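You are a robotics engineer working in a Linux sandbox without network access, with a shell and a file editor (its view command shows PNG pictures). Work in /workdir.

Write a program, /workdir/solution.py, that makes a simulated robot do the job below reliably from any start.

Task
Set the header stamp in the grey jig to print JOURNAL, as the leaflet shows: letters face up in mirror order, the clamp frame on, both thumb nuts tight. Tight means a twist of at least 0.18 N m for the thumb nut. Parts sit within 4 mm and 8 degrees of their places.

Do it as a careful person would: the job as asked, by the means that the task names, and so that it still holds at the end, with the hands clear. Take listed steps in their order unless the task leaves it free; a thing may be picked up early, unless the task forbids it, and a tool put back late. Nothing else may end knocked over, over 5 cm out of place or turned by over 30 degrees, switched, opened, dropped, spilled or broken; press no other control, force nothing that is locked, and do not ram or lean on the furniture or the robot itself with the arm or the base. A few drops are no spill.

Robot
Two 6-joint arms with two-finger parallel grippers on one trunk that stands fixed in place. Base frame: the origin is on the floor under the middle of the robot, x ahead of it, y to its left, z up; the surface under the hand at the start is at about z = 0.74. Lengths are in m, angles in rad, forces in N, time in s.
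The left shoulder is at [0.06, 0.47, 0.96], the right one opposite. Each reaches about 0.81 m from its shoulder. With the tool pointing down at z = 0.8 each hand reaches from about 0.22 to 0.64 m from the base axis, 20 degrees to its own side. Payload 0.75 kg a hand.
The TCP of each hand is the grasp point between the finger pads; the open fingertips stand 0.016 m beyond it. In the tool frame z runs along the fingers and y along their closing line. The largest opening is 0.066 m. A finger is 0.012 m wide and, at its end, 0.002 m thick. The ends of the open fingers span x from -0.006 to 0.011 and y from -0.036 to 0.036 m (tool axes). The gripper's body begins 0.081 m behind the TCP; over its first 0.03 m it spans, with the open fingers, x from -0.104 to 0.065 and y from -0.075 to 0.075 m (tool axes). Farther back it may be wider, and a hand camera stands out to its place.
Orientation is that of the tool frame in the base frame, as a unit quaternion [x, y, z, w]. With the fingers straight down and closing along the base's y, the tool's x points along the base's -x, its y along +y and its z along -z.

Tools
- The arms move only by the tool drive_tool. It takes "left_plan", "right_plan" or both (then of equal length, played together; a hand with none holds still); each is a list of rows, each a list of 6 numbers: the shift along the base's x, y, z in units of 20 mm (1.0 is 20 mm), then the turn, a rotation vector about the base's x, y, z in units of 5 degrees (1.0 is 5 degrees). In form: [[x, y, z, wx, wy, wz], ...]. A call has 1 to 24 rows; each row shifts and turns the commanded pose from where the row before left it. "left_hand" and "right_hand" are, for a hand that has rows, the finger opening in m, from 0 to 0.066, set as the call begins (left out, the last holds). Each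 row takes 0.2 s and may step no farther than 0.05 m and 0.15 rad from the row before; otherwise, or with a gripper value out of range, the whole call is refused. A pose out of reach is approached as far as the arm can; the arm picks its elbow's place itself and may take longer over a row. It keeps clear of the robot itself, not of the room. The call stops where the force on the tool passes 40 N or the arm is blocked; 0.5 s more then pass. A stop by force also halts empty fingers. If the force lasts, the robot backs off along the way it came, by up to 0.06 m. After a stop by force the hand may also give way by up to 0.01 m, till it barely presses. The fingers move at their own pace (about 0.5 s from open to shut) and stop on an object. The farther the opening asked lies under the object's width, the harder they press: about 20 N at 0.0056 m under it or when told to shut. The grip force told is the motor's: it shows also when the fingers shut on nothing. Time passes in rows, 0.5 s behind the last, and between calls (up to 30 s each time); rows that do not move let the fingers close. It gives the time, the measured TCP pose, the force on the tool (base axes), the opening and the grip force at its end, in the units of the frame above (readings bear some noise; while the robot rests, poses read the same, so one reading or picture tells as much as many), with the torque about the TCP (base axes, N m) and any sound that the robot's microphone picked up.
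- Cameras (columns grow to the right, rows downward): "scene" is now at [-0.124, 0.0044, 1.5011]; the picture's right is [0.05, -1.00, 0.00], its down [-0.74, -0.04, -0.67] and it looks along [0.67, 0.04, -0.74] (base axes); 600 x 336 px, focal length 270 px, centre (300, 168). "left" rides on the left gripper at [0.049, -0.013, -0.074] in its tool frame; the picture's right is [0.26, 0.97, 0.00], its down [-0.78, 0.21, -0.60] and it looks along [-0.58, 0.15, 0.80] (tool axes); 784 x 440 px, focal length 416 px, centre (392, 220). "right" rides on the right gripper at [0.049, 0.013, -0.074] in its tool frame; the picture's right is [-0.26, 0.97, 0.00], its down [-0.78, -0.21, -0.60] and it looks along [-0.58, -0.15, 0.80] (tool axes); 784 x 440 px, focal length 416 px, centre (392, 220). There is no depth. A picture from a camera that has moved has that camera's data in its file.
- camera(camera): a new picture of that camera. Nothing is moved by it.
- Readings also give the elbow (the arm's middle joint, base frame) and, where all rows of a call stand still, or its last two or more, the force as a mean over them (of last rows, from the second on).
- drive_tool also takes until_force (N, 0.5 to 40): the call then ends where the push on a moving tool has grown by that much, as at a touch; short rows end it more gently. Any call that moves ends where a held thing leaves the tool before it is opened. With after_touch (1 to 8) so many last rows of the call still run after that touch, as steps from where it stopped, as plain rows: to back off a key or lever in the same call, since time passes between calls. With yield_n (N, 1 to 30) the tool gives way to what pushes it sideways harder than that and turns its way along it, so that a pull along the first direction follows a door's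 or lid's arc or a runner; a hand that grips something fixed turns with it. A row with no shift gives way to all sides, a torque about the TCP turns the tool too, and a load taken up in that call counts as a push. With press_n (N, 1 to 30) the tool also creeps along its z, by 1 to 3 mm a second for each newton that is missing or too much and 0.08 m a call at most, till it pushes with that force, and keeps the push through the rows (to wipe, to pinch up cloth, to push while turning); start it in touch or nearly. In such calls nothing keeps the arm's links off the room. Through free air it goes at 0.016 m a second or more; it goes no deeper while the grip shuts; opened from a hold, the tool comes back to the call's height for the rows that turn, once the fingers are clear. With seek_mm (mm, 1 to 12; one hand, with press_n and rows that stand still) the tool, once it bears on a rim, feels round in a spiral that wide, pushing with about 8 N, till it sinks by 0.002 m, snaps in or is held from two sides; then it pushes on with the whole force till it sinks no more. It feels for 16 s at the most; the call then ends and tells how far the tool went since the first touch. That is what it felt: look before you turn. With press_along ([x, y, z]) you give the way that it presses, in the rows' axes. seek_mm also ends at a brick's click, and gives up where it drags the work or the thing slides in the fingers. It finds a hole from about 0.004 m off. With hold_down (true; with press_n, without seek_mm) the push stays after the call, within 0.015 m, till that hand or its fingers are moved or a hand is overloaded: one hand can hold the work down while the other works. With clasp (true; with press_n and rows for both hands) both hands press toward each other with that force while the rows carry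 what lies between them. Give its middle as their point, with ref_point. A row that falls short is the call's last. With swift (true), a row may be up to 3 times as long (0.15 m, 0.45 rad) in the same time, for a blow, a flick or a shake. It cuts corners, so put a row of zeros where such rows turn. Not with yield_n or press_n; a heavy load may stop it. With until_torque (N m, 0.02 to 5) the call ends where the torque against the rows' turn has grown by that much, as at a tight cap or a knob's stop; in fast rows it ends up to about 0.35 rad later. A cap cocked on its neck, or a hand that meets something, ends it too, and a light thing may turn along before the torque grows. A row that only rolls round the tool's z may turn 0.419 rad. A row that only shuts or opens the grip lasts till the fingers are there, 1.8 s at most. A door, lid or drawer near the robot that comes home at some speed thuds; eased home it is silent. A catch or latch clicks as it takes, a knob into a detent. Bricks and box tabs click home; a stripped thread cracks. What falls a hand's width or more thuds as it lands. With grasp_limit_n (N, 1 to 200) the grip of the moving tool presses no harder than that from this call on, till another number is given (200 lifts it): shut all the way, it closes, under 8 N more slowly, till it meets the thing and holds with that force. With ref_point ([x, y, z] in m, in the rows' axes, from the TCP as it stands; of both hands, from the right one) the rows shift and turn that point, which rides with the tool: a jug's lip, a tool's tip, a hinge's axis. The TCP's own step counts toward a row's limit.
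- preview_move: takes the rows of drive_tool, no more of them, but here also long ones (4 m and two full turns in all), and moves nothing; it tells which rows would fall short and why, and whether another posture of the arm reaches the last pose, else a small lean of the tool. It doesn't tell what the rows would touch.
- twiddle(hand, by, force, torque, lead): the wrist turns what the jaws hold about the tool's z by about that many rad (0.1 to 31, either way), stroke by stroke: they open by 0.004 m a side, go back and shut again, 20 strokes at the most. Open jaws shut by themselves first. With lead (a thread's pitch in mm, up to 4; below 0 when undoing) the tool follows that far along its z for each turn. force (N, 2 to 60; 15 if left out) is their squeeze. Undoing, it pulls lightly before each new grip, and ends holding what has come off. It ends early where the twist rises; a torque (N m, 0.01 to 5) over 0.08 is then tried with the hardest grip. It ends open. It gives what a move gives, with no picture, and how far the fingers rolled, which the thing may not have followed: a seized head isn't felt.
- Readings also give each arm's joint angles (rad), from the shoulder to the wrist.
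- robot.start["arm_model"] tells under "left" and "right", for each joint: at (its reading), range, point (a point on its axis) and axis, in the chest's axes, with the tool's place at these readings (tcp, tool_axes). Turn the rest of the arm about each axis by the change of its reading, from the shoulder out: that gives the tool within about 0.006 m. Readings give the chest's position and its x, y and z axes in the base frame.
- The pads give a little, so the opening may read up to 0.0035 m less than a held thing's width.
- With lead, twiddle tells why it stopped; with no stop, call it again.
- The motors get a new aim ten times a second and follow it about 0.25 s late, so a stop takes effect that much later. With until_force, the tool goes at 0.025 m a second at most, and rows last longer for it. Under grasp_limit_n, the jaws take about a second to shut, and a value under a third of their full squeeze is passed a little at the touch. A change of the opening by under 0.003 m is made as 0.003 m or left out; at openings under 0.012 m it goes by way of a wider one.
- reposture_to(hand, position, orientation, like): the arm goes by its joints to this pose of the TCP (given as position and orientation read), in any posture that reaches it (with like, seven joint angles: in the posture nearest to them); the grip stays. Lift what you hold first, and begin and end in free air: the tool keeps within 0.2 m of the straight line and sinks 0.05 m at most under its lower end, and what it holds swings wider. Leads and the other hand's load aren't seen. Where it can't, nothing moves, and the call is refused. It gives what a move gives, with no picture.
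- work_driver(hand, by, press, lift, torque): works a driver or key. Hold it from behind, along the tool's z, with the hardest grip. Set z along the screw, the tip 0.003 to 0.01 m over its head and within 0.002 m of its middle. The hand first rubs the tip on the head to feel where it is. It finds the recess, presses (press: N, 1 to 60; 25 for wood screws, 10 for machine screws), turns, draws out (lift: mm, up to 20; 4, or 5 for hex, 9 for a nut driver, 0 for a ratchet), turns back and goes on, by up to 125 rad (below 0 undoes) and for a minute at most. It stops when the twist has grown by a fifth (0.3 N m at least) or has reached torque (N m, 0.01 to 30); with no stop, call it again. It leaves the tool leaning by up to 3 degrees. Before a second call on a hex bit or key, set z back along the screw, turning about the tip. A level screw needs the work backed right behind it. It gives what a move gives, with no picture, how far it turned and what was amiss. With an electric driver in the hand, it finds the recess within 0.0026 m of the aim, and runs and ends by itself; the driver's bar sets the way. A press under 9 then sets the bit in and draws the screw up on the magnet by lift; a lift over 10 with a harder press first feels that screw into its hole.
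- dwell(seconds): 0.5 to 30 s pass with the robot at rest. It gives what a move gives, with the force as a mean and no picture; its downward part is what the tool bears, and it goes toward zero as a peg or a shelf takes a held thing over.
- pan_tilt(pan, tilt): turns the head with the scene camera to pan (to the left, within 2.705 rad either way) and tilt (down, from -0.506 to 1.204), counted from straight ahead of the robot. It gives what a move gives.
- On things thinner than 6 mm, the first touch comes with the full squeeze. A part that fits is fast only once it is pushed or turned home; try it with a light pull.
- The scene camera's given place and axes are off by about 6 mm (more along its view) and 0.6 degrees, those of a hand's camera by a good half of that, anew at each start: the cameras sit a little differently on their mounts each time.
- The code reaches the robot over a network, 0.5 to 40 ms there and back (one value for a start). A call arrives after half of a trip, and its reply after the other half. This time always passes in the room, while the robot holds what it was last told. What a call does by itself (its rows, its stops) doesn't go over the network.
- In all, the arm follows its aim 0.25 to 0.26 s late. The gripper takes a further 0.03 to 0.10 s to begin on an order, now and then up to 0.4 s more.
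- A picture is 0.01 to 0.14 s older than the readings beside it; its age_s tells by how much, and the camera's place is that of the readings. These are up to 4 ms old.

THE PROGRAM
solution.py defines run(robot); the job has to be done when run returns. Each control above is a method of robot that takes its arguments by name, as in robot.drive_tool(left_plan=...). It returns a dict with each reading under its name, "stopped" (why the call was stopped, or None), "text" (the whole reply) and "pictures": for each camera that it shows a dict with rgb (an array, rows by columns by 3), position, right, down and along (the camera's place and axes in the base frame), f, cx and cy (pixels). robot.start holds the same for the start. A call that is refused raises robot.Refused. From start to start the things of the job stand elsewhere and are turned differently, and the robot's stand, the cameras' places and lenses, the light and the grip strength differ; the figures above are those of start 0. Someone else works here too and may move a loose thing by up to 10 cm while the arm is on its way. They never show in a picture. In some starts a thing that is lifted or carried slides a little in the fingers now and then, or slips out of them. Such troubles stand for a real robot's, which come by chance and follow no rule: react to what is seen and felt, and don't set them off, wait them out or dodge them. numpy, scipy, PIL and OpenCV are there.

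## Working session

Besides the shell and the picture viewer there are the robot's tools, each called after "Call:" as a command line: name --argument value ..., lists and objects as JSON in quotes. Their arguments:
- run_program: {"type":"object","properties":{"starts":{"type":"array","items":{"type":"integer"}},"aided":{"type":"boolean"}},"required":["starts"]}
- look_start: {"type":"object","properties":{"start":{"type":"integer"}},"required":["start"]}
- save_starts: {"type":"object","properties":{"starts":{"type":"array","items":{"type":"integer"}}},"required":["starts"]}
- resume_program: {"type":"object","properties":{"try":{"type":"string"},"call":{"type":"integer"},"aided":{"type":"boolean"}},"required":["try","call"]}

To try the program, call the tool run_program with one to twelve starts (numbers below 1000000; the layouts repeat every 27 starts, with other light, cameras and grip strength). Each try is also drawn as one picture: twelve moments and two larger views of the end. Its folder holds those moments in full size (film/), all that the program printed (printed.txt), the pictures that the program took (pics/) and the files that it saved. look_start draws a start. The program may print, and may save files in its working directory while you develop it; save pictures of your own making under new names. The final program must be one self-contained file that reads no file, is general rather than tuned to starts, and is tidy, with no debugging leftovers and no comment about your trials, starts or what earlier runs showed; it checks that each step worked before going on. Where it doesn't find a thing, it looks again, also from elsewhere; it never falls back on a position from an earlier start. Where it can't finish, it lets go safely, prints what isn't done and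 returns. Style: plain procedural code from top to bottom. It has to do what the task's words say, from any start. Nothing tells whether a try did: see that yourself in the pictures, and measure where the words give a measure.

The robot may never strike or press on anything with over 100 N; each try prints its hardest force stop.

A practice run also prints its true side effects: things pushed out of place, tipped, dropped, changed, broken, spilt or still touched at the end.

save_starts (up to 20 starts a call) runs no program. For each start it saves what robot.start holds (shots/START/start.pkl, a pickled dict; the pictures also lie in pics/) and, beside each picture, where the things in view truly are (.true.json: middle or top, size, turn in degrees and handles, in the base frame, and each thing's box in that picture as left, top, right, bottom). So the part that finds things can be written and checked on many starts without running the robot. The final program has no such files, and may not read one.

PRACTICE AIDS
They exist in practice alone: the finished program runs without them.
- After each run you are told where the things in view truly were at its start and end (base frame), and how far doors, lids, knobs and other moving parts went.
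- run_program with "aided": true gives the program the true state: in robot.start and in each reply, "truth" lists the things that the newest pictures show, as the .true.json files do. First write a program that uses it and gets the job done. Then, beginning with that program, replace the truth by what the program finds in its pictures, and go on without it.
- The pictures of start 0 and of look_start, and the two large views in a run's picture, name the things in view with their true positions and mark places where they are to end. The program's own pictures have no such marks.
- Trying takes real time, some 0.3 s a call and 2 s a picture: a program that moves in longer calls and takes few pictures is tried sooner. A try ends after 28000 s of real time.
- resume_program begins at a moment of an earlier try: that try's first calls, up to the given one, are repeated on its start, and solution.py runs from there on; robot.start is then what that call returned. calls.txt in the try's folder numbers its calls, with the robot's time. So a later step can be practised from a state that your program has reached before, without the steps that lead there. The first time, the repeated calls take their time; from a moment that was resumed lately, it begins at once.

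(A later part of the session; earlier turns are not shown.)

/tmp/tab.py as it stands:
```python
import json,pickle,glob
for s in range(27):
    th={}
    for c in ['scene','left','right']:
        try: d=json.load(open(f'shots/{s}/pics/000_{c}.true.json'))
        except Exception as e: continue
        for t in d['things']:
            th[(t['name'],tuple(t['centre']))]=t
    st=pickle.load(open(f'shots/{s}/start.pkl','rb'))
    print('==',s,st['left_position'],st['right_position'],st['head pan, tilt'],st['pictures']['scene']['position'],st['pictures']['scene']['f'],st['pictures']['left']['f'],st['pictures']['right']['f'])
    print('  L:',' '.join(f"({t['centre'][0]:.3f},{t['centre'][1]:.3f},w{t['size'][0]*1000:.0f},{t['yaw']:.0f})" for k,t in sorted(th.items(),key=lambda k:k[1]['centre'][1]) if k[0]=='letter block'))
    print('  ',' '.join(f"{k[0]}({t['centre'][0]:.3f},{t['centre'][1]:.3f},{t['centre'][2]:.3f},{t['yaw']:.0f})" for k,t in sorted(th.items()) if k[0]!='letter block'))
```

```bash
cd /workdir && cat src/c_vision.py dev/shapes0.py
```

```text
# ---------------------------------------------------------------- fitting shapes to pictures

def project(view, points):
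    c = carry(inv(view.cam), points)
    return view.f * c[..., :2] / np.maximum(c[..., 2:], 1.0) + view.centre


def rays(view, pixels):
    pixels = np.asarray(pixels, float)
    return np.concatenate([(pixels - view.centre) / view.f, np.ones(pixels.shape[:-1] + (1,))], -1) @ view.cam[:3, :3].T


def on_level(view, pixels, z):
    d = rays(view, pixels)
    return view.cam[:3, 3] + d * ((z - view.cam[2, 3]) / np.minimum(d[..., 2], -1e-3))[..., None]


def sample(image, pixels):
    pixels = pixels.astype(np.float32)
    flat = pixels.reshape(len(pixels), -1, 2)
    out = cv2.remap(image, flat, None, cv2.INTER_LINEAR, borderMode=cv2.BORDER_REPLICATE)
    return out.reshape(pixels.shape[:-1] + image.shape[2:])


def in_view(view, pixels):
    u, v = np.round(pixels).astype(int).reshape(-1, 2).T
    h, w = view.free.shape
    ok = (u >= 2) & (u < w - 2) & (v >= 2) & (v < h - 2)
    ok[ok] = view.free[v[ok], u[ok]]
    return ok.reshape(pixels.shape[:-1])


def cast(shape, T, eye, directions):
    """Where rays from the eye first meet a shape (inf where they miss), and its colour there."""
    o = carry(inv(T), eye)
    d = directions @ T[:3, :3]
    d = np.where(np.abs(d) < 1e-9, 1e-9, d)
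    depth, colour = np.full(len(d), np.inf), np.zeros((len(d), 3))
    for low, high, radius, (top, side) in shape.solids:
        a, b = (low - o) / d, (high - o) / d
        near, far = np.minimum(a, b), np.maximum(a, b)
        if radius:
            e = o[:2] - (low + high)[:2] / 2
            aa, bb = (d[:, :2] ** 2).sum(1), d[:, :2] @ e
            square = bb ** 2 - aa * (e @ e - radius ** 2)
            root = np.sqrt(np.abs(square)) * np.sign(square)
            near[:, :2], far[:, :2] = ((-bb - root) / aa)[:, None], ((-bb + root) / aa)[:, None]
        enter = near.max(1)
        hit = (enter < far.min(1)) & (enter > 0) & (enter < depth)
        depth[hit] = enter[hit]
        colour[hit] = np.where((near[hit, 2] >= enter[hit])[:, None], top, side)
    for z, ink, paint in shape.prints:
        reach = (z - o[2]) / d[:, 2]
        cell = np.round((o[:2] + d[:, :2] * np.clip(reach, -1e4, 1e4)[:, None]) * INK + len(ink) / 2).astype(int)
        hit = (reach > 0) & (reach < depth) & ((cell >= 0) & (cell < len(ink))).all(1)
        hit[hit] = ink[cell[hit, 1], cell[hit, 0]] > 0
        depth[hit], colour[hit] = reach[hit], paint
    return depth, colour


def seen_edges(view, shape, T, others=()):
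    """The points on a shape's edges that the view can show, with their tangents, in the shape's axes."""
    eye = view.cam[:3, 3]
    points, tangents = [shape.points], [shape.tangents]
    for low, high, radius, _ in shape.solids:
        if radius:
            middle = (low + high) / 2
            e = (carry(inv(T), eye) - middle)[:2]
            for side in (-1, 1):
                a = np.arctan2(e[1], e[0]) + side * np.arccos(min(1.0, radius / (norm(e) + 1e-9)))
                z = np.arange(low[2] + 1, high[2] - 0.9, 1.5)
                points.append(np.outer(z, Z) + [middle[0] + radius * np.cos(a), middle[1] + radius * np.sin(a), 0])
                tangents.append(np.tile(Z, (len(z), 1)))
    points, tangents = np.vstack(points), np.vstack(tangents)
    world = carry(T, points)
    ok = in_view(view, project(view, world)) & (carry(inv(view.cam), world)[:, 2] > 25)
    points, tangents, d = points[ok], tangents[ok], world[ok] - eye
    ok = np.ones(len(d), bool)
    for other, place in [(shape, T), *others]:
        ok &= cast(other, place, eye, d)[0] > 1 - 0.6 / norm(d)
    return points[ok], tangents[ok]


def edge_steps(view, T, points, tangents):
    """Pixels and normals of edge points, and how a step of the pose moves each along its normal."""
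    world = carry(T, points)
    pixels = project(view, world)
    along = project(view, world + 0.2 * tangents @ T[:3, :3].T) - pixels
    along /= norm(along)[:, None] + 1e-9
    normals = np.c_[-along[:, 1], along[:, 0]]
    c = carry(inv(view.cam), world)
    slope = np.c_[normals, -(normals * c[:, :2]).sum(1) / c[:, 2]] * view.f / c[:, 2:] @ view.cam[:3, :3].T
    return pixels, normals, np.c_[slope, np.cross(world - T[:3, 3], slope)]


def nearest_edges(view, pixels, normals, reach):
    """For each point the offset to the likeliest picture edge along its normal, and that edge's weight."""
    offsets = np.arange(-np.ceil(reach) - 1, np.ceil(reach) + 1.1, 0.5)
    line = pixels[:, None] + offsets[None, :, None] * normals[:, None]
    across = np.c_[-normals[:, 1], normals[:, 0]][:, None]
    profile = sum(sample(view.tone, line + k * across) for k in (-1.5, 0, 1.5)) / 3
    rise = norm(profile[:, 2:] - profile[:, :-2])
    offsets, inner = offsets[2:-2], rise[:, 1:-1]
    peak = (inner >= rise[:, :-2]) & (inner > rise[:, 2:]) & in_view(view, line[:, 2:-2])
    worth = peak * inner / (inner + 8 * view.grain) * np.exp(-0.5 * (offsets / (0.7 * reach)) ** 2)
    k, n = worth.argmax(1), np.arange(len(pixels))
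    a, b, c = rise[n, k], rise[n, k + 1], rise[n, k + 2]
    found = offsets[k] + 0.25 * np.clip((a - c) / np.minimum(a - 2 * b + c, -1e-6), -1, 1)
    return found, np.where(worth[n, k] > 0, b ** 2 / (b ** 2 + (2.5 * view.grain) ** 2), 0)


def fit_edges(view, shape, T, guess, doubt, others=(), reaches=(5, 4, 3, 2.5, 2, 1.5, 1.5)):
    """Refines pose T so that the shape's edges lie on the picture's. guess and doubt are its prior."""
    prior = np.linalg.inv(doubt)
    fit = Bag(pose=T, score=0.0, count=0, known=np.zeros((6, 6)))
    for n, reach in enumerate(reaches):
        if n % 3 == 0:
            points, tangents = seen_edges(view, shape, fit.pose, others)
            if len(points) < 12:
                return Bag(pose=T, score=0.0, count=0, known=np.zeros((6, 6)))
        pixels, normals, J = edge_steps(view, fit.pose, points, tangents)
        offset, strength = nearest_edges(view, pixels, normals, reach)
        step = np.zeros(6)
        for _ in range(4):
            rest = offset - J @ step
            w = strength / (1 + (rest / (0.4 * reach)) ** 2) ** 2 / (1 + reach ** 2 / 2)
            fit.known = J.T * w @ J
            step = np.linalg.solve(fit.known + prior, J.T @ (w * offset) - prior @ between(guess, fit.pose))
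        fit.pose = moved(fit.pose, step)
        fit.score, fit.count = float(np.mean(strength * np.exp(-0.5 * (rest / 0.8) ** 2))), len(points)
    return fit


def painted(view, shape, T, others, ground):
    """Points spread over a shape's picture and a border round it, with the colours expected there."""
    outline = project(view, carry(T, shape.points))
    low, high = outline.min(0), outline.max(0)
    border = 0.12 * (high - low).min() + 3
    low, high = np.maximum(low - border, 0), np.minimum(high + border, view.free.shape[::-1])
    if (high - low).min() < 6:
        return np.zeros((0, 3)), np.zeros((0, 3))
    pixels = low + np.random.default_rng(0).random((2500, 2)) * (high - low)
    pixels = pixels[in_view(view, pixels)]
    eye, d = view.cam[:3, 3], rays(view, pixels)
    depth, colour = cast(shape, T, eye, d)
    on = np.isfinite(depth)
    if on.sum() < 20:
        return np.zeros((0, 3)), np.zeros((0, 3))
    apart, nearest = cKDTree(pixels[on]).query(pixels)
    depth, colour[~on] = depth[on][nearest], ground if ground is not None else 0
    keep = on | ((apart < border) & (ground is not None))
    for other, place in others:
        keep &= cast(other, place, eye, d)[0] > np.where(on, depth, 1e9)
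    return carry(inv(T), eye + d * depth[:, None])[keep][:450], colour[keep][:450]


def channels(rgb):
    """Lightness, redness and yellowness on a logarithmic scale."""
    mix = np.array([[0.15, 1, 0.3], [0.25, -1, 0.7], [0.05, 0, -1]], np.float32)
    return np.log(np.asarray(rgb, np.float32) + 14) @ mix


def likeness(view, image, points, colours, poses):
    """How well the picture shows these colours at these points, for each pose (1 at best)."""
    pixels = project(view, np.einsum("hij,nj->hni", poses[:, :3, :3], points) + poses[:, None, :3, 3])
    w = in_view(view, pixels)[..., None].astype(np.float32)
    seen, wanted, n = sample(image, pixels), channels(colours)[None], w.sum(1, keepdims=True) + 1e-3
    seen, wanted = w * (seen - (w * seen).sum(1, keepdims=True) / n), w * (wanted - (w * wanted).sum(1, keepdims=True) / n)
    size = np.sqrt((seen ** 2).sum((1, 2)) * (wanted ** 2).sum((1, 2))) + 1e-3
    return (seen * wanted).sum((1, 2)) / size * np.sqrt(w.mean((1, 2)))


def match_colours(view, shape, guess, doubt, others, ground):
    """Searches round the guess for the pose at which the shape's colours match the picture best."""
    rng = np.random.default_rng(1)
    prior, middle, width = np.linalg.inv(doubt), np.zeros(6), 1.5 * doubt
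    for n, (count, blur) in enumerate(((900, 2), (350, 2), (250, 1), (200, 1), (200, 0), (200, 0))):
        if n % 2 == 0:
            points, colours = painted(view, shape, moved(guess, middle), others, ground)
            if len(points) < 40:
                return guess
        steps = middle + rng.standard_normal((count, 6)) @ np.linalg.cholesky(width).T
        poses = np.tile(guess, (count, 1, 1))
        poses[:, :3, 3] += steps[:, :3]
        poses[:, :3, :3] = Rotation.from_rotvec(steps[:, 3:]).as_matrix() @ guess[:3, :3]
        worth = likeness(view, view.colours[blur], points, colours, poses) - 0.002 * (steps @ prior * steps).sum(1)
        best = steps[np.argsort(-worth)[:20]]
        weights = np.linspace(1, 0.2, 20) ** 2
        middle, width = np.average(best, 0, weights), 1.2 * np.cov(best.T, aweights=weights) + 0.03 * width
    return moved(guess, middle)


def locate(view, shape, guess, doubt, others=(), ground=WOOD, search=True):
    """The pose of a shape in a view, with how well its edges (score) and colours (alike) agree."""
    starts = [guess] + ([match_colours(view, shape, guess, doubt, others, ground)] if search else [])
    fits = [fit_edges(view, shape, T, guess, doubt, others) for T in starts]
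    for fit in fits:
        points, colours = painted(view, shape, fit.pose, others, ground)
        fit.alike = float(likeness(view, view.colours[0], points, colours, fit.pose[None])[0]) if len(points) >= 40 else 0.0
    return max(fits, key=lambda fit: fit.score + fit.alike)


def finger_mask(view, tool, gap):
    """True where the fingers leave the view free."""
    hidden = np.zeros(view.rgb.shape[:2], np.uint8)
    for side in (-1, 1):
        for part in FINGER_PARTS:
            corners = project(view, carry(tool, (part + [0, gap / 2, 0]) * [1, side, 1]))
            cv2.fillConvexPoly(hidden, cv2.convexHull(np.round(np.clip(corners, -4000, 4000)).astype(np.int32)), 1)
    return cv2.dilate(hidden, np.ones((7, 7), np.uint8)) == 0


def new_view(picture, cam):
    rgb = np.asarray(picture["rgb"], np.float32)
    view = Bag(rgb=rgb, cam=cam, f=picture["f"], centre=np.array([picture["cx"], picture["cy"]]) - 0.5)
    view.tone = cv2.GaussianBlur(np.sqrt(rgb + 8), (0, 0), 0.7)
    view.grain = max(0.035, float(np.median(norm(np.diff(view.tone[::3], axis=1)))))
    view.colours = [cv2.GaussianBlur(channels(rgb), (0, 0), blur) for blur in (1.0, 2.0, 4.0)]
    view.free = np.ones(rgb.shape[:2], bool)
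    return view
INK=5
WOOD=(195,150,100)
BRASS=((165,125,40),(115,70,18)); GREY=((75,80,90),(55,58,62)); WALNUT=((105,72,58),(70,45,32)); STEEL=((185,185,190),(165,165,168))
BLACK=((52,55,63),(38,39,42)); BEECH=((170,135,95),(125,95,62)); WHITE=((205,200,195),(170,160,150)); RED=(175,42,42)
def box(x,y,z,paint):
    lo,hi=np.array([x if np.ndim(x) else (-x,x),y if np.ndim(y) else (-y,y),z],float).T
    return np.minimum(lo,hi),np.maximum(lo,hi),0,paint
def post(y,r,z,paint): return np.array([-r,y-r,z[0]],float),np.array([r,y+r,z[1]],float),r,paint
def line(a,b,n):
    a,b=np.array(a,float),np.array(b,float);k=(np.arange(n)+.5)[:,None]/n
    return a+k*(b-a),np.tile((b-a)/norm(b-a),(n,1))
def rect(x,y,z,nx,ny): return [line((-x,s*y,z),(x,s*y,z),nx) for s in (-1,1) if nx]+[line((s*x,-y,z),(s*x,y,z),ny) for s in (-1,1) if ny]
def ups(x,y,z0,z1,n): return [line((a*x,b*y,z0),(a*x,b*y,z1),n) for a in (-1,1) for b in (-1,1)]
def ring(y,r,z,n):
    a=np.arange(n)*2*np.pi/n;return np.c_[r*np.cos(a),y+r*np.sin(a),z+0*a],np.c_[-np.sin(a),np.cos(a),0*a]
def shape(solids,edges,prints=()): return Bag(solids=solids,points=np.vstack([e[0] for e in edges]),tangents=np.vstack([e[1] for e in edges]),prints=prints)
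D0=dict(rx=19.,ry=61.5,rz=38.,bz=32.,ix=14.7,iy=57.2,tx=16.,ty=58.5,sy=92.,cr=11.,cz=38.,jx=31.,jy=115.,jz=20.,ty2=139.,tx2=11.,tz=4.,by=129.,br=4.5,bz2=7.,
  fx=20.,fy=106.,fz=8.,slx=10.4,sly=57.2,hr=3.6,hy=92.)
def stamp(d):
    d=Bag(**d);S=[box(d.jx,d.jy,(0,d.jz),GREY),box(22.3,106.3,(d.jz,d.bz),WALNUT),box(d.tx2,d.ty2,(0,d.tz),GREY)]
    E=rect(d.rx,d.ry,d.rz,16,40)+rect(d.rx,d.ry,d.bz,12,30)+ups(d.rx,d.ry,d.bz,d.rz,3)+rect(d.ix,d.iy,d.bz,12,30)+rect(d.jx,d.jy,d.jz,14,40)+rect(d.tx2,d.ty2,d.tz,7,0)
    for s in (-1,1):
        S+=[box((s*d.ix,s*d.rx),d.ry,(d.bz,d.rz),BRASS),box(d.rx,(s*d.iy,s*d.ry),(d.bz,d.rz),BRASS),post(s*92,d.cr,(d.bz,d.cz),BRASS),post(s*92,3,(d.cz,57),STEEL),post(s*d.by,d.br,(d.tz,d.bz2),STEEL)]
        E+=[ring(s*d.sy,d.cr,d.cz,28),ring(s*d.sy,d.cr,d.bz,28),ring(s*d.by,d.br,d.bz2,12)]+[line((a*d.tx2,s*117,d.tz),(a*d.tx2,s*137,d.tz),6) for a in (-1,1)]
    return shape(S,E)
def frame(d):
    d=Bag(**d);S=[];E=[]
    for z in (0,d.fz): E+=rect(d.fx,d.fy,z,14,50)+rect(d.slx,d.sly,z,8,30)
    E+=ups(d.fx,d.fy,0,d.fz,3)
    for s in (-1,1):
        S+=[box((s*d.slx,s*d.fx),d.fy,(0,d.fz),BLACK),box(d.fx,(s*d.sly,s*d.fy),(0,d.fz),BLACK)];E+=[ring(s*d.hy,d.hr,d.fz,14)]
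    return shape(S,E)
FINGER_PARTS=[np.array([[5,0,16.5],[-5,0,16.5],[5,2,16.5],[-5,2,16.5],[21,0,-45],[-18,0,-45],[21,21,-45],[-18,21,-45]],float),
  np.array([[x,y,z] for y in (0,26) for x,z in ((20,-43),(25.5,-48),(28,-55),(27,-62),(-10,-62),(-10,-45))],float)]
```

```bash
cd /workdir && cat dev/e3.py dev/vis.py dev/ba.py dev/mont.py dev/plot.py; cat /tmp/t3.py
```

```text
import pickle
DOWN=turn(Y,180)
LOG=[]
PLAY=np.array([.004,.018,.010,.004,.007,.004])
def reading(arm,r):
    arm.tool=pose(np.array(r[arm.name+'_position'])*1000,Rotation.from_quat(r[arm.name+'_orientation']).as_matrix());arm.q=joints(arm,arm.tool);arm.last=r
def send(robot,arm,poses,tag,**kw):
    rows=[];a=arm.command
    for T in poses:
        s=between(a,T);rows.append(list(s[:3]/20)+list(np.degrees(s[3:])/5));a=T
    c0,q0=joints(arm,arm.command),arm.q
    while rows:
        r=robot.drive_tool(**{arm.name+'_plan':rows[:24]},**kw);rows=rows[24:]
    arm.command=a;reading(arm,r);c=joints(arm,a)
    arm.lead=np.clip(arm.lead+(c-c0)-(arm.q-q0),-PLAY,PLAY)
    LOG.append(dict(tag=tag,h=arm.name,c=c,q=arm.q,r=r,n=len(poses)))
    if 'reach' in r['text'] or r['stopped']: print(tag,r['stopped'],[l for l in r['text'].split('\n') if 'reach' in l])
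def travel(robot,arm,T,**kw):
    c0=joints(arm,arm.command);c1=joints(arm,T);s=between(arm.command,T)
    if c1[1]>1.17 or abs(c1[5])>2.95: print('skip',np.round(c1,2));return False
    n=int(max(2,np.ceil(norm(s[:3])/30),np.ceil((np.abs(c1-c0)[[0,3,4,5]].sum()+abs((c1-c0)[1:3].sum()))/.13)))
    send(robot,arm,[forward(arm,c0+(c1-c0)*k/n) for k in range(1,n+1)],'travel',**kw);return True
def nudge(robot,arm,T,hold=0):
    dq=joints(arm,T)-arm.q;c=joints(arm,arm.command)
    want=np.where(np.abs(dq)>np.array([.0005,.0006,.001,.0015,.0015,.003]),np.sign(dq)*PLAY-arm.lead+dq,0)
    send(robot,arm,[forward(arm,c+want)]*(1+hold),'nudge');LOG[-1]['goal']=T
    return between(T,arm.tool)
def snap(robot,arm,tag):
    r=robot.camera(camera=arm.name);LOG.append(dict(tag='pic',what=tag,h=arm.name,pic=r['pictures'][arm.name],tool=arm.tool,q=arm.q,r=arm.last))
def run(robot):
    rng=np.random.default_rng(0);np.set_printoptions(precision=2,suppress=True)
    arms={}
    th=robot.start['truth'];sx,sy=[t for t in th if t['name']=='header stamp block'][0]['centre'][:2];sx*=1000;sy*=1000
    for h,s in SHOULDER_SIDE.items():
        arm=arms[h]=Bag(name=h,shoulder=np.array([60,470*s,960.]),lead=np.zeros(6));reading(arm,robot.start)
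        print(arm.q,robot.start[h+'_joint angles'])
        T=pose((300,380*s,980),DOWN)
        r=robot.reposture_to(hand=h,position=list(T[:3,3]/1000),orientation=[0,1,0,0]);reading(arm,r);arm.command=T;print(between(T,arm.tool)*[1,1,1,57,57,57])
        LOG.append(dict(tag='rep',h=h,c=joints(arm,T),q=arm.q,r=r))
    for h,s in SHOULDER_SIDE.items():
        arm=arms[h]
        for p,lx,ly,yaw in [((0,20,850),20,0,90),((0,20,850),20,0,-90),((0,80,840),5,0,90),((0,80,840),5,0,-90),((0,0,830),32,0,90),((0,0,830),32,0,-90),((-40,30,880),10,0,0),((-130,30,930),0,0,0),((-110,130,900),0,0,45),((-10,130,860),0,0,90),((-20,10,850),15,-20,0),((0,50,850),15,0,160),((-150,0,870),0,-20,0)]:
            T=pose((sx+p[0],sy+s*p[1],p[2]),turn(Y,ly)@turn(X,-s*lx)@turn(Z,-s*yaw)@DOWN)
            if not travel(robot,arm,T): continue
            snap(robot,arm,'stamp')
            if abs(yaw)==90 and p[1] in (20,80):
                for k in range(5):
                    G=moved(T,np.r_[rng.normal(0,2.5,2),-4*k,rng.normal(0,.008,3)])
                    print(h,p,yaw,[np.round(norm(nudge(robot,arm,G,k%2)[:3]),1).item() for i in range(3)])
        ls=[t for t in th if t['name']=='letter block' and (t['centre'][1]*1000-sy)*s>0]
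        for t in ls:
            c=np.array(t['centre'])*1000
            for yaw,lean,off in ((-90*s,0,0),(0,25,0)):
                T=pose((c[0],c[1],800 if lean else 805),turn(Z,t['yaw']+90+yaw)@turn(Y,lean)@DOWN)
                if travel(robot,arm,moved(T,[0,0,15])): snap(robot,arm,t)
        for t in [t for t in th if t['name']=='thumb nut' and (t['centre'][1]*1000-sy)*s>0][:1]:
            c=np.array(t['centre'])*1000;az=np.degrees(np.arctan2(c[1]-470*s,c[0]-60))
            for lean in (-30,-15,0):
                if travel(robot,arm,pose((c[0],c[1],820),turn(Z,az)@turn(Y,lean)@DOWN)) and travel(robot,arm,pose((c[0],c[1],780),turn(Z,az)@turn(Y,lean)@DOWN)):
                    snap(robot,arm,t);travel(robot,arm,moved(arm.command,[0,0,40]))
        travel(robot,arm,pose((300,380*s,980),DOWN))
    pickle.dump(LOG,open('log.pkl','wb'))
import json,pickle,sys,time,glob
def loadpic(f):
    d=json.load(open(f[:-4]+'.json'));d['rgb']=cv2.imread(f)[:,:,::-1];return d
def camof(d): return pose(np.array(d['position'])*1000,Rotation.from_matrix(np.array([d['right'],d['down'],d['along']]).T).as_matrix())
def draw(view,items,sc=1,crop=None,others=()):
    im=cv2.resize(np.ascontiguousarray(view.rgb[:,:,::-1]).astype(np.uint8),None,fx=sc,fy=sc,interpolation=cv2.INTER_CUBIC)
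    cs,_=cv2.findContours((~view.free).astype(np.uint8),cv2.RETR_LIST,cv2.CHAIN_APPROX_SIMPLE);cv2.polylines(im,[c*sc for c in cs],True,(255,0,255),1)
    for k,(sh,T) in enumerate(items):
        P,_=seen_edges(view,sh,T,[i for j,i in enumerate(items) if j!=k])
        for u in (project(view,carry(T,P))+.5)*sc-.5: cv2.circle(im,tuple(int(x) for x in np.round(u*16)),14,[(0,255,0),(255,255,0),(0,255,255)][k%3],-1,cv2.LINE_AA,4)
    if crop is not None: im=im[crop[1]*sc:crop[3]*sc,crop[0]*sc:crop[2]*sc]
    return im
def sheet(ims,cols,out):
    h=max(i.shape[0] for i in ims);w=max(i.shape[1] for i in ims);M=np.zeros((-(-len(ims)//cols)*h,cols*w,3),np.uint8)
    for k,i in enumerate(ims): M[k//cols*h:k//cols*h+i.shape[0],k%cols*w:k%cols*w+i.shape[1]]=i
    cv2.imwrite(out,M)
np.set_printoptions(precision=2,suppress=True,linewidth=200)
def fmt(s): return np.round(np.r_[s[:3],np.degrees(s[3:])],2)
def seen_idx(view,sh,T,others):
    w=carry(T,sh.points);ok=in_view(view,project(view,w))&(carry(inv(view.cam),w)[:,2]>25);d=w-view.cam[:3,3]
    for o,p in [(sh,T),*others]: ok&=cast(o,p,view.cam[:3,3],d)[0]>1-.6/norm(d)
    return np.flatnonzero(ok)
def bundle(views,build,D,free,reaches,prior=None,camprior=(8,3)):
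    """build(D)->list of (shape,pose). views get their cam refined."""
    cam0=[v.cam.copy() for v in views];n=len(free)
    for reach in reaches:
        items=build(D);base=[carry(T,s.points) for s,T in items];dP=[]
        for k in free:
            dP.append([(carry(T,s.points)-b)/0.01 for (s,T),b in zip(build({**D,k:D[k]+0.01}),base)])
        rows=[];
        for vi,v in enumerate(views):
            for ii,(s,T) in enumerate(items):
                if hasattr(v,'only') and ii not in v.only: continue
                idx=seen_idx(v,s,T,[it for j,it in enumerate(items) if j!=ii and (not hasattr(v,'only') or j in v.only)])
                if len(idx)<3: continue
                px,nr,J=edge_steps(v,T,s.points[idx],s.tangents[idx]);off,st=nearest_edges(v,px,nr,reach)
                A=np.zeros((len(idx),n+6*len(views)))
                for k in range(n): A[:,k]=(J[:,:3]*dP[k][ii][idx]).sum(1)
                A[:,n+6*vi:n+6*vi+6]=-np.c_[J[:,:3],np.cross(base[ii][idx]-v.cam[:3,3],J[:,:3])]
                rows.append((A,off,st))
        A,off,st=[np.concatenate(x) for x in zip(*rows)];x=np.zeros(A.shape[1])
        Pd=np.r_[[1/2.0**2]*n,np.tile(1/np.diag(spread(*camprior)),len(views))];x0=np.r_[np.zeros(n),np.concatenate([between(v.cam,c) for v,c in zip(views,cam0)])]
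        for it in range(6):
            r=off-A@x;w=st/(1+(r/(.4*reach))**2)**2;H=A.T*w@A+np.diag(Pd);x=np.linalg.solve(H,A.T@(w*off)+Pd*x0)
        for k in range(n): D[free[k]]+=x[k]
        for vi,v in enumerate(views): v.cam=moved(v.cam,x[n+6*vi:][:6])
        print(reach,'med',np.median(np.abs(r)).round(3),'in',np.mean(np.abs(r)<.7).round(3))
    sd=np.sqrt(np.diag(np.linalg.inv(H)))[:n]
    print(' '.join(f'{k}={D[k]:.2f}({s:.2f})' for k,s in zip(free,sd)))
    return D
import sys,cv2,numpy as np
# usage: mont.py out cols scale files...
out,cols,sc=sys.argv[1],int(sys.argv[2]),float(sys.argv[3])
ims=[]
for f in sys.argv[4:]:
    crop=None
    if '@' in f:
        f,c=f.split('@'); crop=[int(v) for v in c.split(',')]
    im=cv2.imread(f)
    if crop: im=im[crop[1]:crop[3],crop[0]:crop[2]]
    im=cv2.resize(im,None,fx=sc,fy=sc,interpolation=cv2.INTER_CUBIC if sc>1 else cv2.INTER_AREA)
    cv2.putText(im,'/'.join(f.split('/')[-3:]).replace('pics/','').replace('.png',''),(3,12),0,0.4,(0,255,255),1)
    ims.append(im)
h=max(i.shape[0] for i in ims);w=max(i.shape[1] for i in ims)
rows=(len(ims)+cols-1)//cols
M=np.zeros((rows*h,cols*w,3),np.uint8)
for k,i in enumerate(ims): M[k//cols*h:k//cols*h+i.shape[0],k%cols*w:k%cols*w+i.shape[1]]=i
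cv2.imwrite(out,M)
import cv2,numpy as np
COL=[(200,0,0),(0,0,220),(0,150,0),(0,140,220),(160,0,160),(100,100,100)]
def panel(series,w=700,h=180,title='',lines=True):
    im=np.full((h,w,3),255,np.uint8)
    xs=np.concatenate([np.asarray(s[0],float) for s in series]);ys=np.concatenate([np.asarray(s[1],float) for s in series])
    x0,x1,y0,y1=xs.min(),xs.max()+1e-9,ys.min(),ys.max()+1e-9
    f=lambda x,y:(int(50+(x-x0)/(x1-x0)*(w-60)),int(h-16-(y-y0)/(y1-y0)*(h-26)))
    if y0<0<y1: cv2.line(im,f(x0,0),f(x1,0),(200,200,200))
    if x0<0<x1: cv2.line(im,f(0,y0),f(0,y1),(200,200,200))
    for k,(x,y) in enumerate(series):
        P=[f(a,b) for a,b in zip(x,y)]
        if lines: cv2.polylines(im,[np.array(P)],False,COL[k%6],1,cv2.LINE_AA)
        for p in P: cv2.circle(im,p,2,COL[k%6],-1)
    for t,p in ((f'{y1:.4g}',(0,14)),(f'{y0:.4g}',(0,h-16)),(f'{x0:.4g}',(45,h-3)),(f'{x1:.4g}',(w-50,h-3)),(title,(w//2,12))): cv2.putText(im,t,p,0,0.4,(0,0,0),1,cv2.LINE_AA)
    cv2.rectangle(im,(0,0),(w-1,h-1),(0,0,0));return im
def grid(ps,cols,out):
    while len(ps)%cols: ps.append(np.zeros_like(ps[0]))
    cv2.imwrite(out,np.vstack([np.hstack(ps[i:i+cols]) for i in range(0,len(ps),cols)]))
for f in ('src/a_geom.py','dev/shapes0.py','src/c_vision.py','dev/vis.py','dev/ba.py'): exec(open(f).read())
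D,views=pickle.load(open('/tmp/ba.pkl','rb'))
D.update(ix=14.5,iy=56.9,tx=15.7,ty=58.1,chz=36.8,str=2.1,stz=58.)
def stamp2(d):
    s=stamp(d);d=Bag(**d);s.solids=[x for x in s.solids if x[3]!=BRASS or x[2]]
    for k in (-1,1): s.solids+=[box((k*d.ix,k*d.rx),d.ry,(d.bz,d.chz),BRASS),box(d.rx,(k*d.iy,k*d.ry),(d.bz,d.chz),BRASS),box((k*d.tx,k*d.rx),d.ry,(d.bz,d.rz),BRASS),box(d.rx,(k*d.ty,k*d.ry),(d.bz,d.rz),BRASS)]
    E=[(s.points,s.tangents)]+rect(d.tx,d.ty,d.rz,12,30)+rect(d.ix,d.iy,d.chz,12,30)+[ring(k*d.sy,d.str,d.stz,12) for k in (-1,1)]
    return shape(s.solids,E)
build=lambda d:[(stamp2(d),pose((465,20,740))),(frame(d),pose((d['px'],d['py'],d['pz']),turn(Z,d['pa'])))]
out=[o for o in pickle.load(open('/tmp/fits.pkl','rb')) if o['run']=='005_start25' and o['h']=='right' and o['k']==116]
v=views[5];v.cam=moved(camof(out[0]['pic']),[0,-1,1,-.03,.025,-.02]);g=pose((465,20,740));f=locate(v,build(D)[0][0],g,spread(3,1));v.cam=g@inv(f.pose)@v.cam;print(fmt(between(camof(out[0]['pic']),v.cam)),f.score)
D=bundle(views,build,D,['rx','ry','bz','ix','iy','sy','cr','cz','jx','jy','jz','ty2','tx2','tz','by','br','bz2','fx','fz','slx','sly','hr','hy','px','py','pa','pz','tx','ty','chz','str','stz'],[3,3,2,2,2,1.5,1.5,1.5])
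print(fmt(between(camof(out[0]['pic']),v.cam)))
sheet([draw(views[3],build(D),5,(350,150,500,280)),draw(views[6],build(D),5,(460,10,610,140)),draw(views[9],build(D),5,(370,200,520,330)),draw(views[7],build(D),5,(380,50,530,180))],2,'v/a.png')
v=views[10]
for n,u,z in (('bar',(345,281),754),('bar',(350,296),754),('bar',(453,248),754),('bar',(459,264),754),('rest',(366,379),746),('rest',(476,349),746)): print(n,carry(inv(build(D)[1][1]),on_level(v,u,z)))
v=views[3]
for n,u,z in (('rest',(48,127),746),('rest',(185,79),746),('rest',(48,127),744),('rest',(185,79),744)): print(n,carry(inv(build(D)[1][1]),on_level(v,u,z)))
```

View /workdir/start0/pics/000_scene.png

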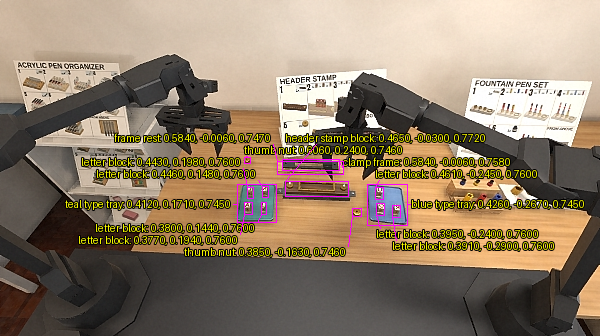

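```bash
cd /workdir && ls runs/006_start15 runs/006_start15/pics | head -80; cat runs/006_start15/printed.txt | head -60; cat shots/15/pics/*scene*.true.json | head -80; python3 /tmp/tab.py | head -40
```

```text
runs/006_start15:
calls.txt
film
film.png
log.pkl
pics
printed.txt
solution.py

runs/006_start15/pics:
000_left.json
000_left.png
000_right.json
000_right.png
000_scene.json
000_scene.png
005_left.json
005_left.png
026_left.json
026_left.png
047_left.json
047_left.png
068_left.json
068_left.png
089_left.json
089_left.png
093_left.json
093_left.png
095_left.json
095_left.png
098_left.json
098_left.png
100_left.json
100_left.png
103_left.json
103_left.png
105_left.json
105_left.png
109_left.json
109_left.png
113_left.json
113_left.png
117_left.json
117_left.png
119_left.json
119_left.png
122_left.json
122_left.png
124_left.json
124_left.png
127_left.json
127_left.png
129_left.json
129_left.png
133_left.json
133_left.png
137_left.json
137_left.png
141_left.json
141_left.png
146_right.json
146_right.png
166_right.json
166_right.png
186_right.json
186_right.png
205_right.json
205_right.png
225_right.json
225_right.png
228_right.json
228_right.png
231_right.json
231_right.png
233_right.json
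233_right.png
235_right.json
235_right.png
237_right.json
237_right.png
[-0.31  0.16  1.55  0.    1.44 -0.31] [0.307, 0.166, 0.0, 1.552, -0.002, 1.436, 0.305]
[ 0.4   0.6  -3.7   0.46  1.14  0.11]
[ 0.95  0.49  1.13 -0.    1.54  0.95] [0.951, 0.492, 0.0, 1.126, 0.0, 1.541, 0.946]
[-0.7   1.1  -3.8  -0.34  0.91  0.11]
left (0, 20, 850) 90 [1.8, 0.6, 0.6]
left (0, 20, 850) 90 [0.6, 5.3, 3.4]
left (0, 20, 850) 90 [0.8, 1.2, 1.1]
left (0, 20, 850) 90 [2.5, 1.2, 1.6]
left (0, 20, 850) 90 [0.8, 1.7, 2.5]
left (0, 20, 850) -90 [2.1, 1.4, 1.5]
left (0, 20, 850) -90 [1.2, 0.9, 1.1]
left (0, 20, 850) -90 [2.3, 0.7, 2.5]
left (0, 20, 850) -90 [2.0, 2.2, 1.4]
left (0, 20, 850) -90 [2.6, 2.7, 1.4]
left (0, 80, 840) 90 [3.0, 2.2, 4.7]
left (0, 80, 840) 90 [1.9, 1.0, 4.7]
left (0, 80, 840) 90 [2.6, 2.6, 1.4]
left (0, 80, 840) 90 [2.2, 0.7, 1.5]
left (0, 80, 840) 90 [2.9, 2.3, 2.0]
left (0, 80, 840) -90 [2.1, 1.1, 0.8]
left (0, 80, 840) -90 [2.0, 1.4, 3.4]
left (0, 80, 840) -90 [1.3, 3.2, 3.1]
left (0, 80, 840) -90 [3.9, 2.7, 1.3]
left (0, 80, 840) -90 [1.1, 2.1, 0.6]
right (0, 20, 850) 90 [6.3, 2.7, 1.3]
right (0, 20, 850) 90 [0.7, 0.8, 1.1]
right (0, 20, 850) 90 [2.3, 1.1, 1.7]
right (0, 20, 850) 90 [1.7, 2.5, 0.5]
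right (0, 20, 850) 90 [1.3, 3.2, 1.4]
right (0, 20, 850) -90 [3.5, 2.2, 1.2]
right (0, 20, 850) -90 [0.8, 2.0, 1.1]
right (0, 20, 850) -90 [0.5, 2.2, 2.7]
right (0, 20, 850) -90 [2.1, 1.5, 1.5]
right (0, 20, 850) -90 [1.0, 1.7, 1.4]
right (0, 80, 840) 90 [3.2, 0.9, 4.4]
right (0, 80, 840) 90 [2.6, 0.9, 1.0]
right (0, 80, 840) 90 [2.6, 0.4, 1.6]
right (0, 80, 840) 90 [0.7, 1.2, 0.3]
right (0, 80, 840) 90 [0.9, 1.9, 2.3]
right (0, 80, 840) -90 [1.4, 1.1, 2.8]
right (0, 80, 840) -90 [2.5, 4.9, 0.7]
right (0, 80, 840) -90 [1.0, 1.5, 1.6]
right (0, 80, 840) -90 [1.2, 1.6, 1.4]
right (0, 80, 840) -90 [1.1, 0.8, 1.5]
{"time_s": 0.0, "things": [{"name": "letter block", "centre": [0.435, -0.165, 0.76], "size": [0.018, 0.028, 0.033], "yaw": -102.0, "tilt": 0, "foot_top_z": [0.744, 0.777], "box": [351, 200, 357, 209]}, {"name": "letter block", "centre": [0.5, -0.178, 0.76], "size": [0.016, 0.028, 0.033], "yaw": -102.0, "tilt": 0, "foot_top_z": [0.744, 0.777], "box": [353, 189, 359, 198]}, {"name": "letter block", "centre": [0.425, -0.214, 0.76], "size": [0.016, 0.028, 0.033], "yaw": -102.0, "tilt": 0, "foot_top_z": [0.744, 0.777], "box": [363, 203, 369, 212]}, {"name": "letter block", "centre": [0.485, 0.241, 0.76], "size": [0.017, 0.028, 0.033], "yaw": -90.0, "tilt": 0, "foot_top_z": [0.744, 0.777], "box": [264, 184, 269, 193]}, {"name": "letter block", "centre": [0.419, 0.291, 0.76], "size": [0.018, 0.028, 0.033], "yaw": -90.0, "tilt": 0, "foot_top_z": [0.744, 0.777], "box": [250, 195, 256, 203]}, {"name": "letter block", "centre": [0.485, 0.291, 0.76], "size": [0.014, 0.028, 0.033], "yaw": -90.0, "tilt": 0, "foot_top_z": [0.744, 0.777], "box": [254, 184, 259, 192]}, {"name": "clamp frame", "centre": [0.612, 0.027, 0.758], "size": [0.212, 0.04, 0.008], "yaw": -105.0, "tilt": 0, "foot_top_z":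 [0.754, 0.762], "box": [293, 165, 335, 181]}, {"name": "thumb nut", "centre": [0.572, 0.247, 0.746], "size": [0.026, 0.026, 0.013], "yaw": -120.0, "tilt": 0, "foot_top_z": [0.74, 0.753]}, {"name": "header stamp block", "centre": [0.465, 0.02, 0.772], "size": [0.214, 0.046, 0.052], "yaw": -90.0, "tilt": 0, "foot_top_z": [0.746, 0.798], "box": [289, 188, 337, 202]}, {"name": "teal type tray", "centre": [0.452, 0.266, 0.745], "size": [0.12, 0.15, 0.011], "yaw": -90.0, "tilt": 0, "foot_top_z": [0.74, 0.751], "box": [243, 182, 275, 210]}, {"name": "blue type tray", "centre": [0.463, -0.196, 0.745], "size": [0.12, 0.15, 0.011], "yaw": -102.0, "tilt": 0, "foot_top_z": [0.74, 0.751], "box": [345, 187, 375, 219]}, {"name": "frame rest", "centre": [0.612, 0.027, 0.747], "size": [0.25, 0.056, 0.014], "yaw": -105.0, "tilt": 0, "foot_top_z": [0.74, 0.754], "box": [289, 165, 337, 186]}]}== 0 [0.3349, 0.2496, 1.0582] [0.2764, -0.0823, 1.0595] [0.054, 0.831] [-0.124   0.0044  1.5011] 269.5 415.6 415.6
  L: (0.391,-0.290,w16,-95) (0.461,-0.245,w16,-95) (0.395,-0.240,w18,-95) (0.380,0.144,w12,-86) (0.446,0.148,w17,-86) (0.377,0.194,w18,-86) (0.443,0.198,w14,-86)
   blue type tray(0.426,-0.267,0.745,-95) clamp frame(0.584,-0.006,0.758,-90) frame rest(0.584,-0.006,0.747,-90) header stamp block(0.465,-0.030,0.772,-90) teal type tray(0.412,0.171,0.745,-86) thumb nut(0.385,-0.163,0.746,-84) thumb nut(0.606,0.240,0.746,144)
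== 1 [0.3915, 0.3498, 1.0224] [0.2819, -0.0631, 1.0601] [0.066, 0.712] [-0.1183  0.0059  1.5113] 253.4 415.6 415.6
  L: (0.363,-0.264,w16,-103) (0.439,-0.230,w16,-103) (0.375,-0.215,w18,-103) (0.554,0.248,w17,-97) (0.488,0.257,w12,-97) (0.560,0.298,w14,-97) (0.495,0.306,w18,-97)
   blue type tray(0.401,-0.247,0.745,-103) clamp frame(0.551,0.005,0.758,-98) frame rest(0.551,0.005,0.747,-98) header stamp block(0.465,0.020,0.772,-90) teal type tray(0.524,0.277,0.745,-97) thumb nut(0.638,-0.131,0.746,76)
== 2 [0.3377, 0.2459, 1.0096] [0.3447, -0.072, 1.0098] [0.23, 0.677] [-0.119   0.0206  1.5143] 271.9 415.6 415.6
  L: (0.504,-0.320,w16,-105) (0.580,-0.288,w16,-105) (0.516,-0.272,w18,-105) (0.516,0.210,w12,-71) (0.578,0.232,w17,-71) (0.499,0.257,w18,-71) (0.562,0.279,w14,-71)
   blue type tray(0.542,-0.304,0.745,-105) clamp frame(0.615,-0.020,0.758,-79) frame rest(0.615,-0.020,0.747,-79) header stamp block(0.515,-0.030,0.772,-90) teal type tray(0.539,0.244,0.745,-71) thumb nut(0.435,-0.070,0.746,-176) thumb nut(0.662,0.248,0.746,-87)
== 3 [0.3286, 0.2588, 1.0917] [0.3501, -0.0356, 0.9614] [0.099, 0.988] [-0.1337  0.0073  1.4887] 250.1 415.6 415.6
  L: (0.492,-0.174,w16,-85) (0.488,-0.124,w18,-85) (0.554,-0.118,w16,-85) (0.378,0.285,w17,-105) (0.314,0.302,w12,-105) (0.390,0.334,w14,-105) (0.326,0.350,w18,-105)
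   blue type tray(0.523,-0.146,0.745,-85) clamp frame(0.555,0.076,0.758,-94) fountain pen cap(0.428,-0.420,0.777,-90) frame rest(0.555,0.076,0.747,-94) header stamp block(0.465,0.070,0.772,-90) header stamp leaflet(0.773,-0.025,0.873,-91) teal type tray(0.352,0.318,0.745,-105) thumb nut(0.366,0.013,0.746,40) thumb nut(0.629,0.072,0.746,-112)
== 4 [0.3386, 0.2444, 1.0561] [0.3444, -0.0735, 0.9619] [-0.047, 0.845] [-0.1247 -0.0039  1.4999] 212.8 415.6 415.6
  L: (0.414,-0.253,w16,-75) (0.401,-0.205,w18,-75) (0.464,-0.187,w16,-75) (0.439,0.221,w17,-104) (0.375,0.237,w12,-104) (0.451,0.270,w14,-104) (0.387,0.285,w18,-104)
   blue type tray(0.439,-0.220,0.745,-75) clamp frame(0.570,0.020,0.758,-90) fountain pen cap(0.428,-0.470,0.777,-90) frame rest(0.570,0.020,0.747,-90) header stamp block(0.465,0.020,0.772,-90) teal type tray(0.413,0.253,0.745,-104) thumb nut(0.386,0.069,0.746,-141) thumb nut(0.670,-0.172,0.746,131)
== 5 [0.3087, 0.3541, 1.0555] [0.3524, 0.0163, 0.961] [0.459, 1.121] [-0.1494  0.0285  1.4796] 219.7 415.6 415.6
  L: (0.454,-0.180,w16,-94) (0.524,-0.136,w16,-94) (0.458,-0.130,w18,-94) (0.349,0.314,w12,-70) (0.411,0.337,w17,-70) (0.332,0.361,w18,-70) (0.394,0.384,w14,-70)
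   blue type tray(0.489,-0.158,0.745,-94) clamp frame(0.555,0.113,0.758,-91) frame rest(0.555,0.113,0.747,-91) header stamp block(0.465,0.120,0.772,-90) teal type tray(0.372,0.349,0.745,-70) thumb nut(0.374,0.092,0.746,177) thumb nut(0.618,-0.062,0.746,-117)
== 6 [0.4337, 0.3669, 1.0107] [0.3506, -0.037, 0.9616] [0.379, 0.827] [-0.1296  0.0308  1.5015] 254.0 415.6 415.6
  L: (0.472,-0.231,w16,-83) (0.466,-0.181,w18,-83) (0.532,-0.173,w16,-83) (0.513,0.270,w17,-94) (0.447,0.274,w12,-94) (0.516,0.320,w14,-94) (0.450,0.324,w18,-94)
   blue type tray(0.502,-0.202,0.745,-83) clamp frame(0.544,0.040,0.758,-89) frame rest(0.544,0.040,0.747,-89) header stamp block(0.465,0.020,0.772,-90) teal type tray(0.481,0.297,0.745,-94) thumb nut(0.650,0.261,0.746,170)
== 7 [0.3383, 0.2461, 1.0826] [0.3487, -0.0462, 1.0006] [-0.192, 0.824] [-0.1251 -0.0159  1.5016] 249.2 415.6 415.6
  L: (0.368,-0.233,w16,-91) (0.435,-0.184,w16,-91) (0.369,-0.183,w18,-91) (0.402,0.240,w17,-104) (0.338,0.256,w12,-104) (0.415,0.288,w14,-104) (0.351,0.305,w18,-104)
   blue type tray(0.402,-0.208,0.745,-91) clamp frame(0.565,-0.005,0.758,-90) frame rest(0.565,-0.005,0.747,-90) header stamp block(0.465,0.020,0.772,-90) teal type tray(0.376,0.272,0.745,-104) thumb nut(0.549,-0.287,0.746,-35) thumb nut(0.610,0.214,0.746,-172)
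== 8 [0.455, 0.3783, 1.0126] [0.3483, -0.0514, 0.9613] [0.098, 0.782] [-0.1218  0.0083  1.5053] 240.1 415.6 415.6
  L: (0.383,-0.249,w16,-82) (0.376,-0.200,w18,-82) (0.441,-0.191,w16,-82) (0.409,0.244,w17,-112) (0.348,0.269,w12,-112) (0.428,0.290,w14,-112) (0.367,0.315,w18,-112)
   blue type tray(0.412,-0.220,0.745,-82) clamp frame(0.554,0.011,0.758,-88) frame rest(0.554,0.011,0.747,-88) header stamp block(0.465,0.020,0.772,-90) header stamp leaflet(0.751,0.012,0.873,-101) teal type tray(0.388,0.279,0.745,-112) thumb nut(0.346,0.071,0.746,-61) thumb nut(0.390,-0.020,0.746,24)
== 9 [0.3554, 0.2184, 1.0389] [0.2811, -0.0618, 1.0558] [-0.223, 0.923] [-0.1311 -0.0173  1.4937] 220.6 415.6 415.6
  L: (0.469,-0.298,w16,-87) (0.466,-0.248,w18,-87) (0.532,-0.244,w16,-87) (0.493,0.182,w12,-80) (0.558,0.194,w17,-80) (0.484,0.231,w18,-80) (0.549,0.243,w14,-80)
   blue type tray(0.501,-0.271,0.745,-87) clamp frame(0.610,-0.023,0.758,-83) header stamp block(0.515,-0.030,0.772,-90) teal type tray(0.521,0.212,0.745,-80) thumb nut(0.647,0.208,0.746,-46) thumb nut(0.697,-0.153,0.746,-58)
== 10 [0.4435, 0.3519, 1.0029] [0.3438, -0.0723, 0.962] [-0.042, 0.963] [-0.1318 -0.0031  1.4905] 249.4 415.6 415.6
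  L: (0.541,-0.235,w16,-88) (0.539,-0.186,w18,-88) (0.605,-0.183,w16,-88) (0.419,0.194,w12,-91) (0.485,0.194,w17,-91) (0.419,0.244,w18,-91) (0.485,0.244,w14,-91)
   blue type tray(0.573,-0.209,0.745,-88) clamp frame(0.596,0.009,0.758,-101) frame rest(0.596,0.009,0.747,-101) header stamp block(0.465,0.020,0.772,-90) teal type tray(0.452,0.219,0.745,-91) thumb nut(0.259,-0.090,0.746,-151) thumb nut(0.597,0.194,0.746,107)
== 11 [0.3158, 0.3262, 1.0705] [0.284, 0.0447, 0.9604] [-0.024, 0.942] [-0.1304 -0.0019  1.4922] 240.7 415.6 415.6
  L: (0.398,-0.184,w16,-76) (0.385,-0.136,w18,-76) (0.450,-0.120,w16,-76) (0.404,0.311,w17,-116) (0.345,0.340,w12,-116) (0.426,0.356,w14,-116) (0.367,0.385,w18,-116)
   blue type tray(0.424,-0.152,0.745,-76) clamp frame(0.556,0.113,0.758,-101) frame rest(0.556,0.113,0.747,-101) header stamp block(0.465,0.120,0.772,-90) teal type tray(0.386,0.348,0.745,-116) thumb nut(0.552,0.395,0.746,89) thumb nut(0.616,-0.050,0.746,-77)
== 12 [0.4529, 0.3501, 0.998] [0.2803, -0.0694, 1.0672] [-0.017, 1.009] [-1.3480e-01 -1.3000e-03  1.4872e+00] 272.7 415.6 415.6
  L: (0.451,-0.262,w16,-119) (0.533,-0.250,w16,-119) (0.475,-0.219,w18,-119) (0.437,0.195,w12,-74) (0.501,0.213,w17,-74) (0.423,0.243,w18,-74) (0.487,0.261,w14,-74)
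   blue type tray(0.492,-0.256,0.745,-119) clamp frame(0.591,-0.002,0.758,-106) header stamp block(0.465,0.020,0.772,-90) teal type tray(0.462,0.228,0.745,-74) thumb nut(0.246,-0.146,0.746,-17) thumb nut(0.687,0.184,0.746,-10)
== 13 [0.3843, 0.2981, 1.0333] [0.3367, -0.1042, 1.0093] [-0.14, 0.904] [-0.1289 -0.0111  1.4951] 206.5 415.6 415.6
```

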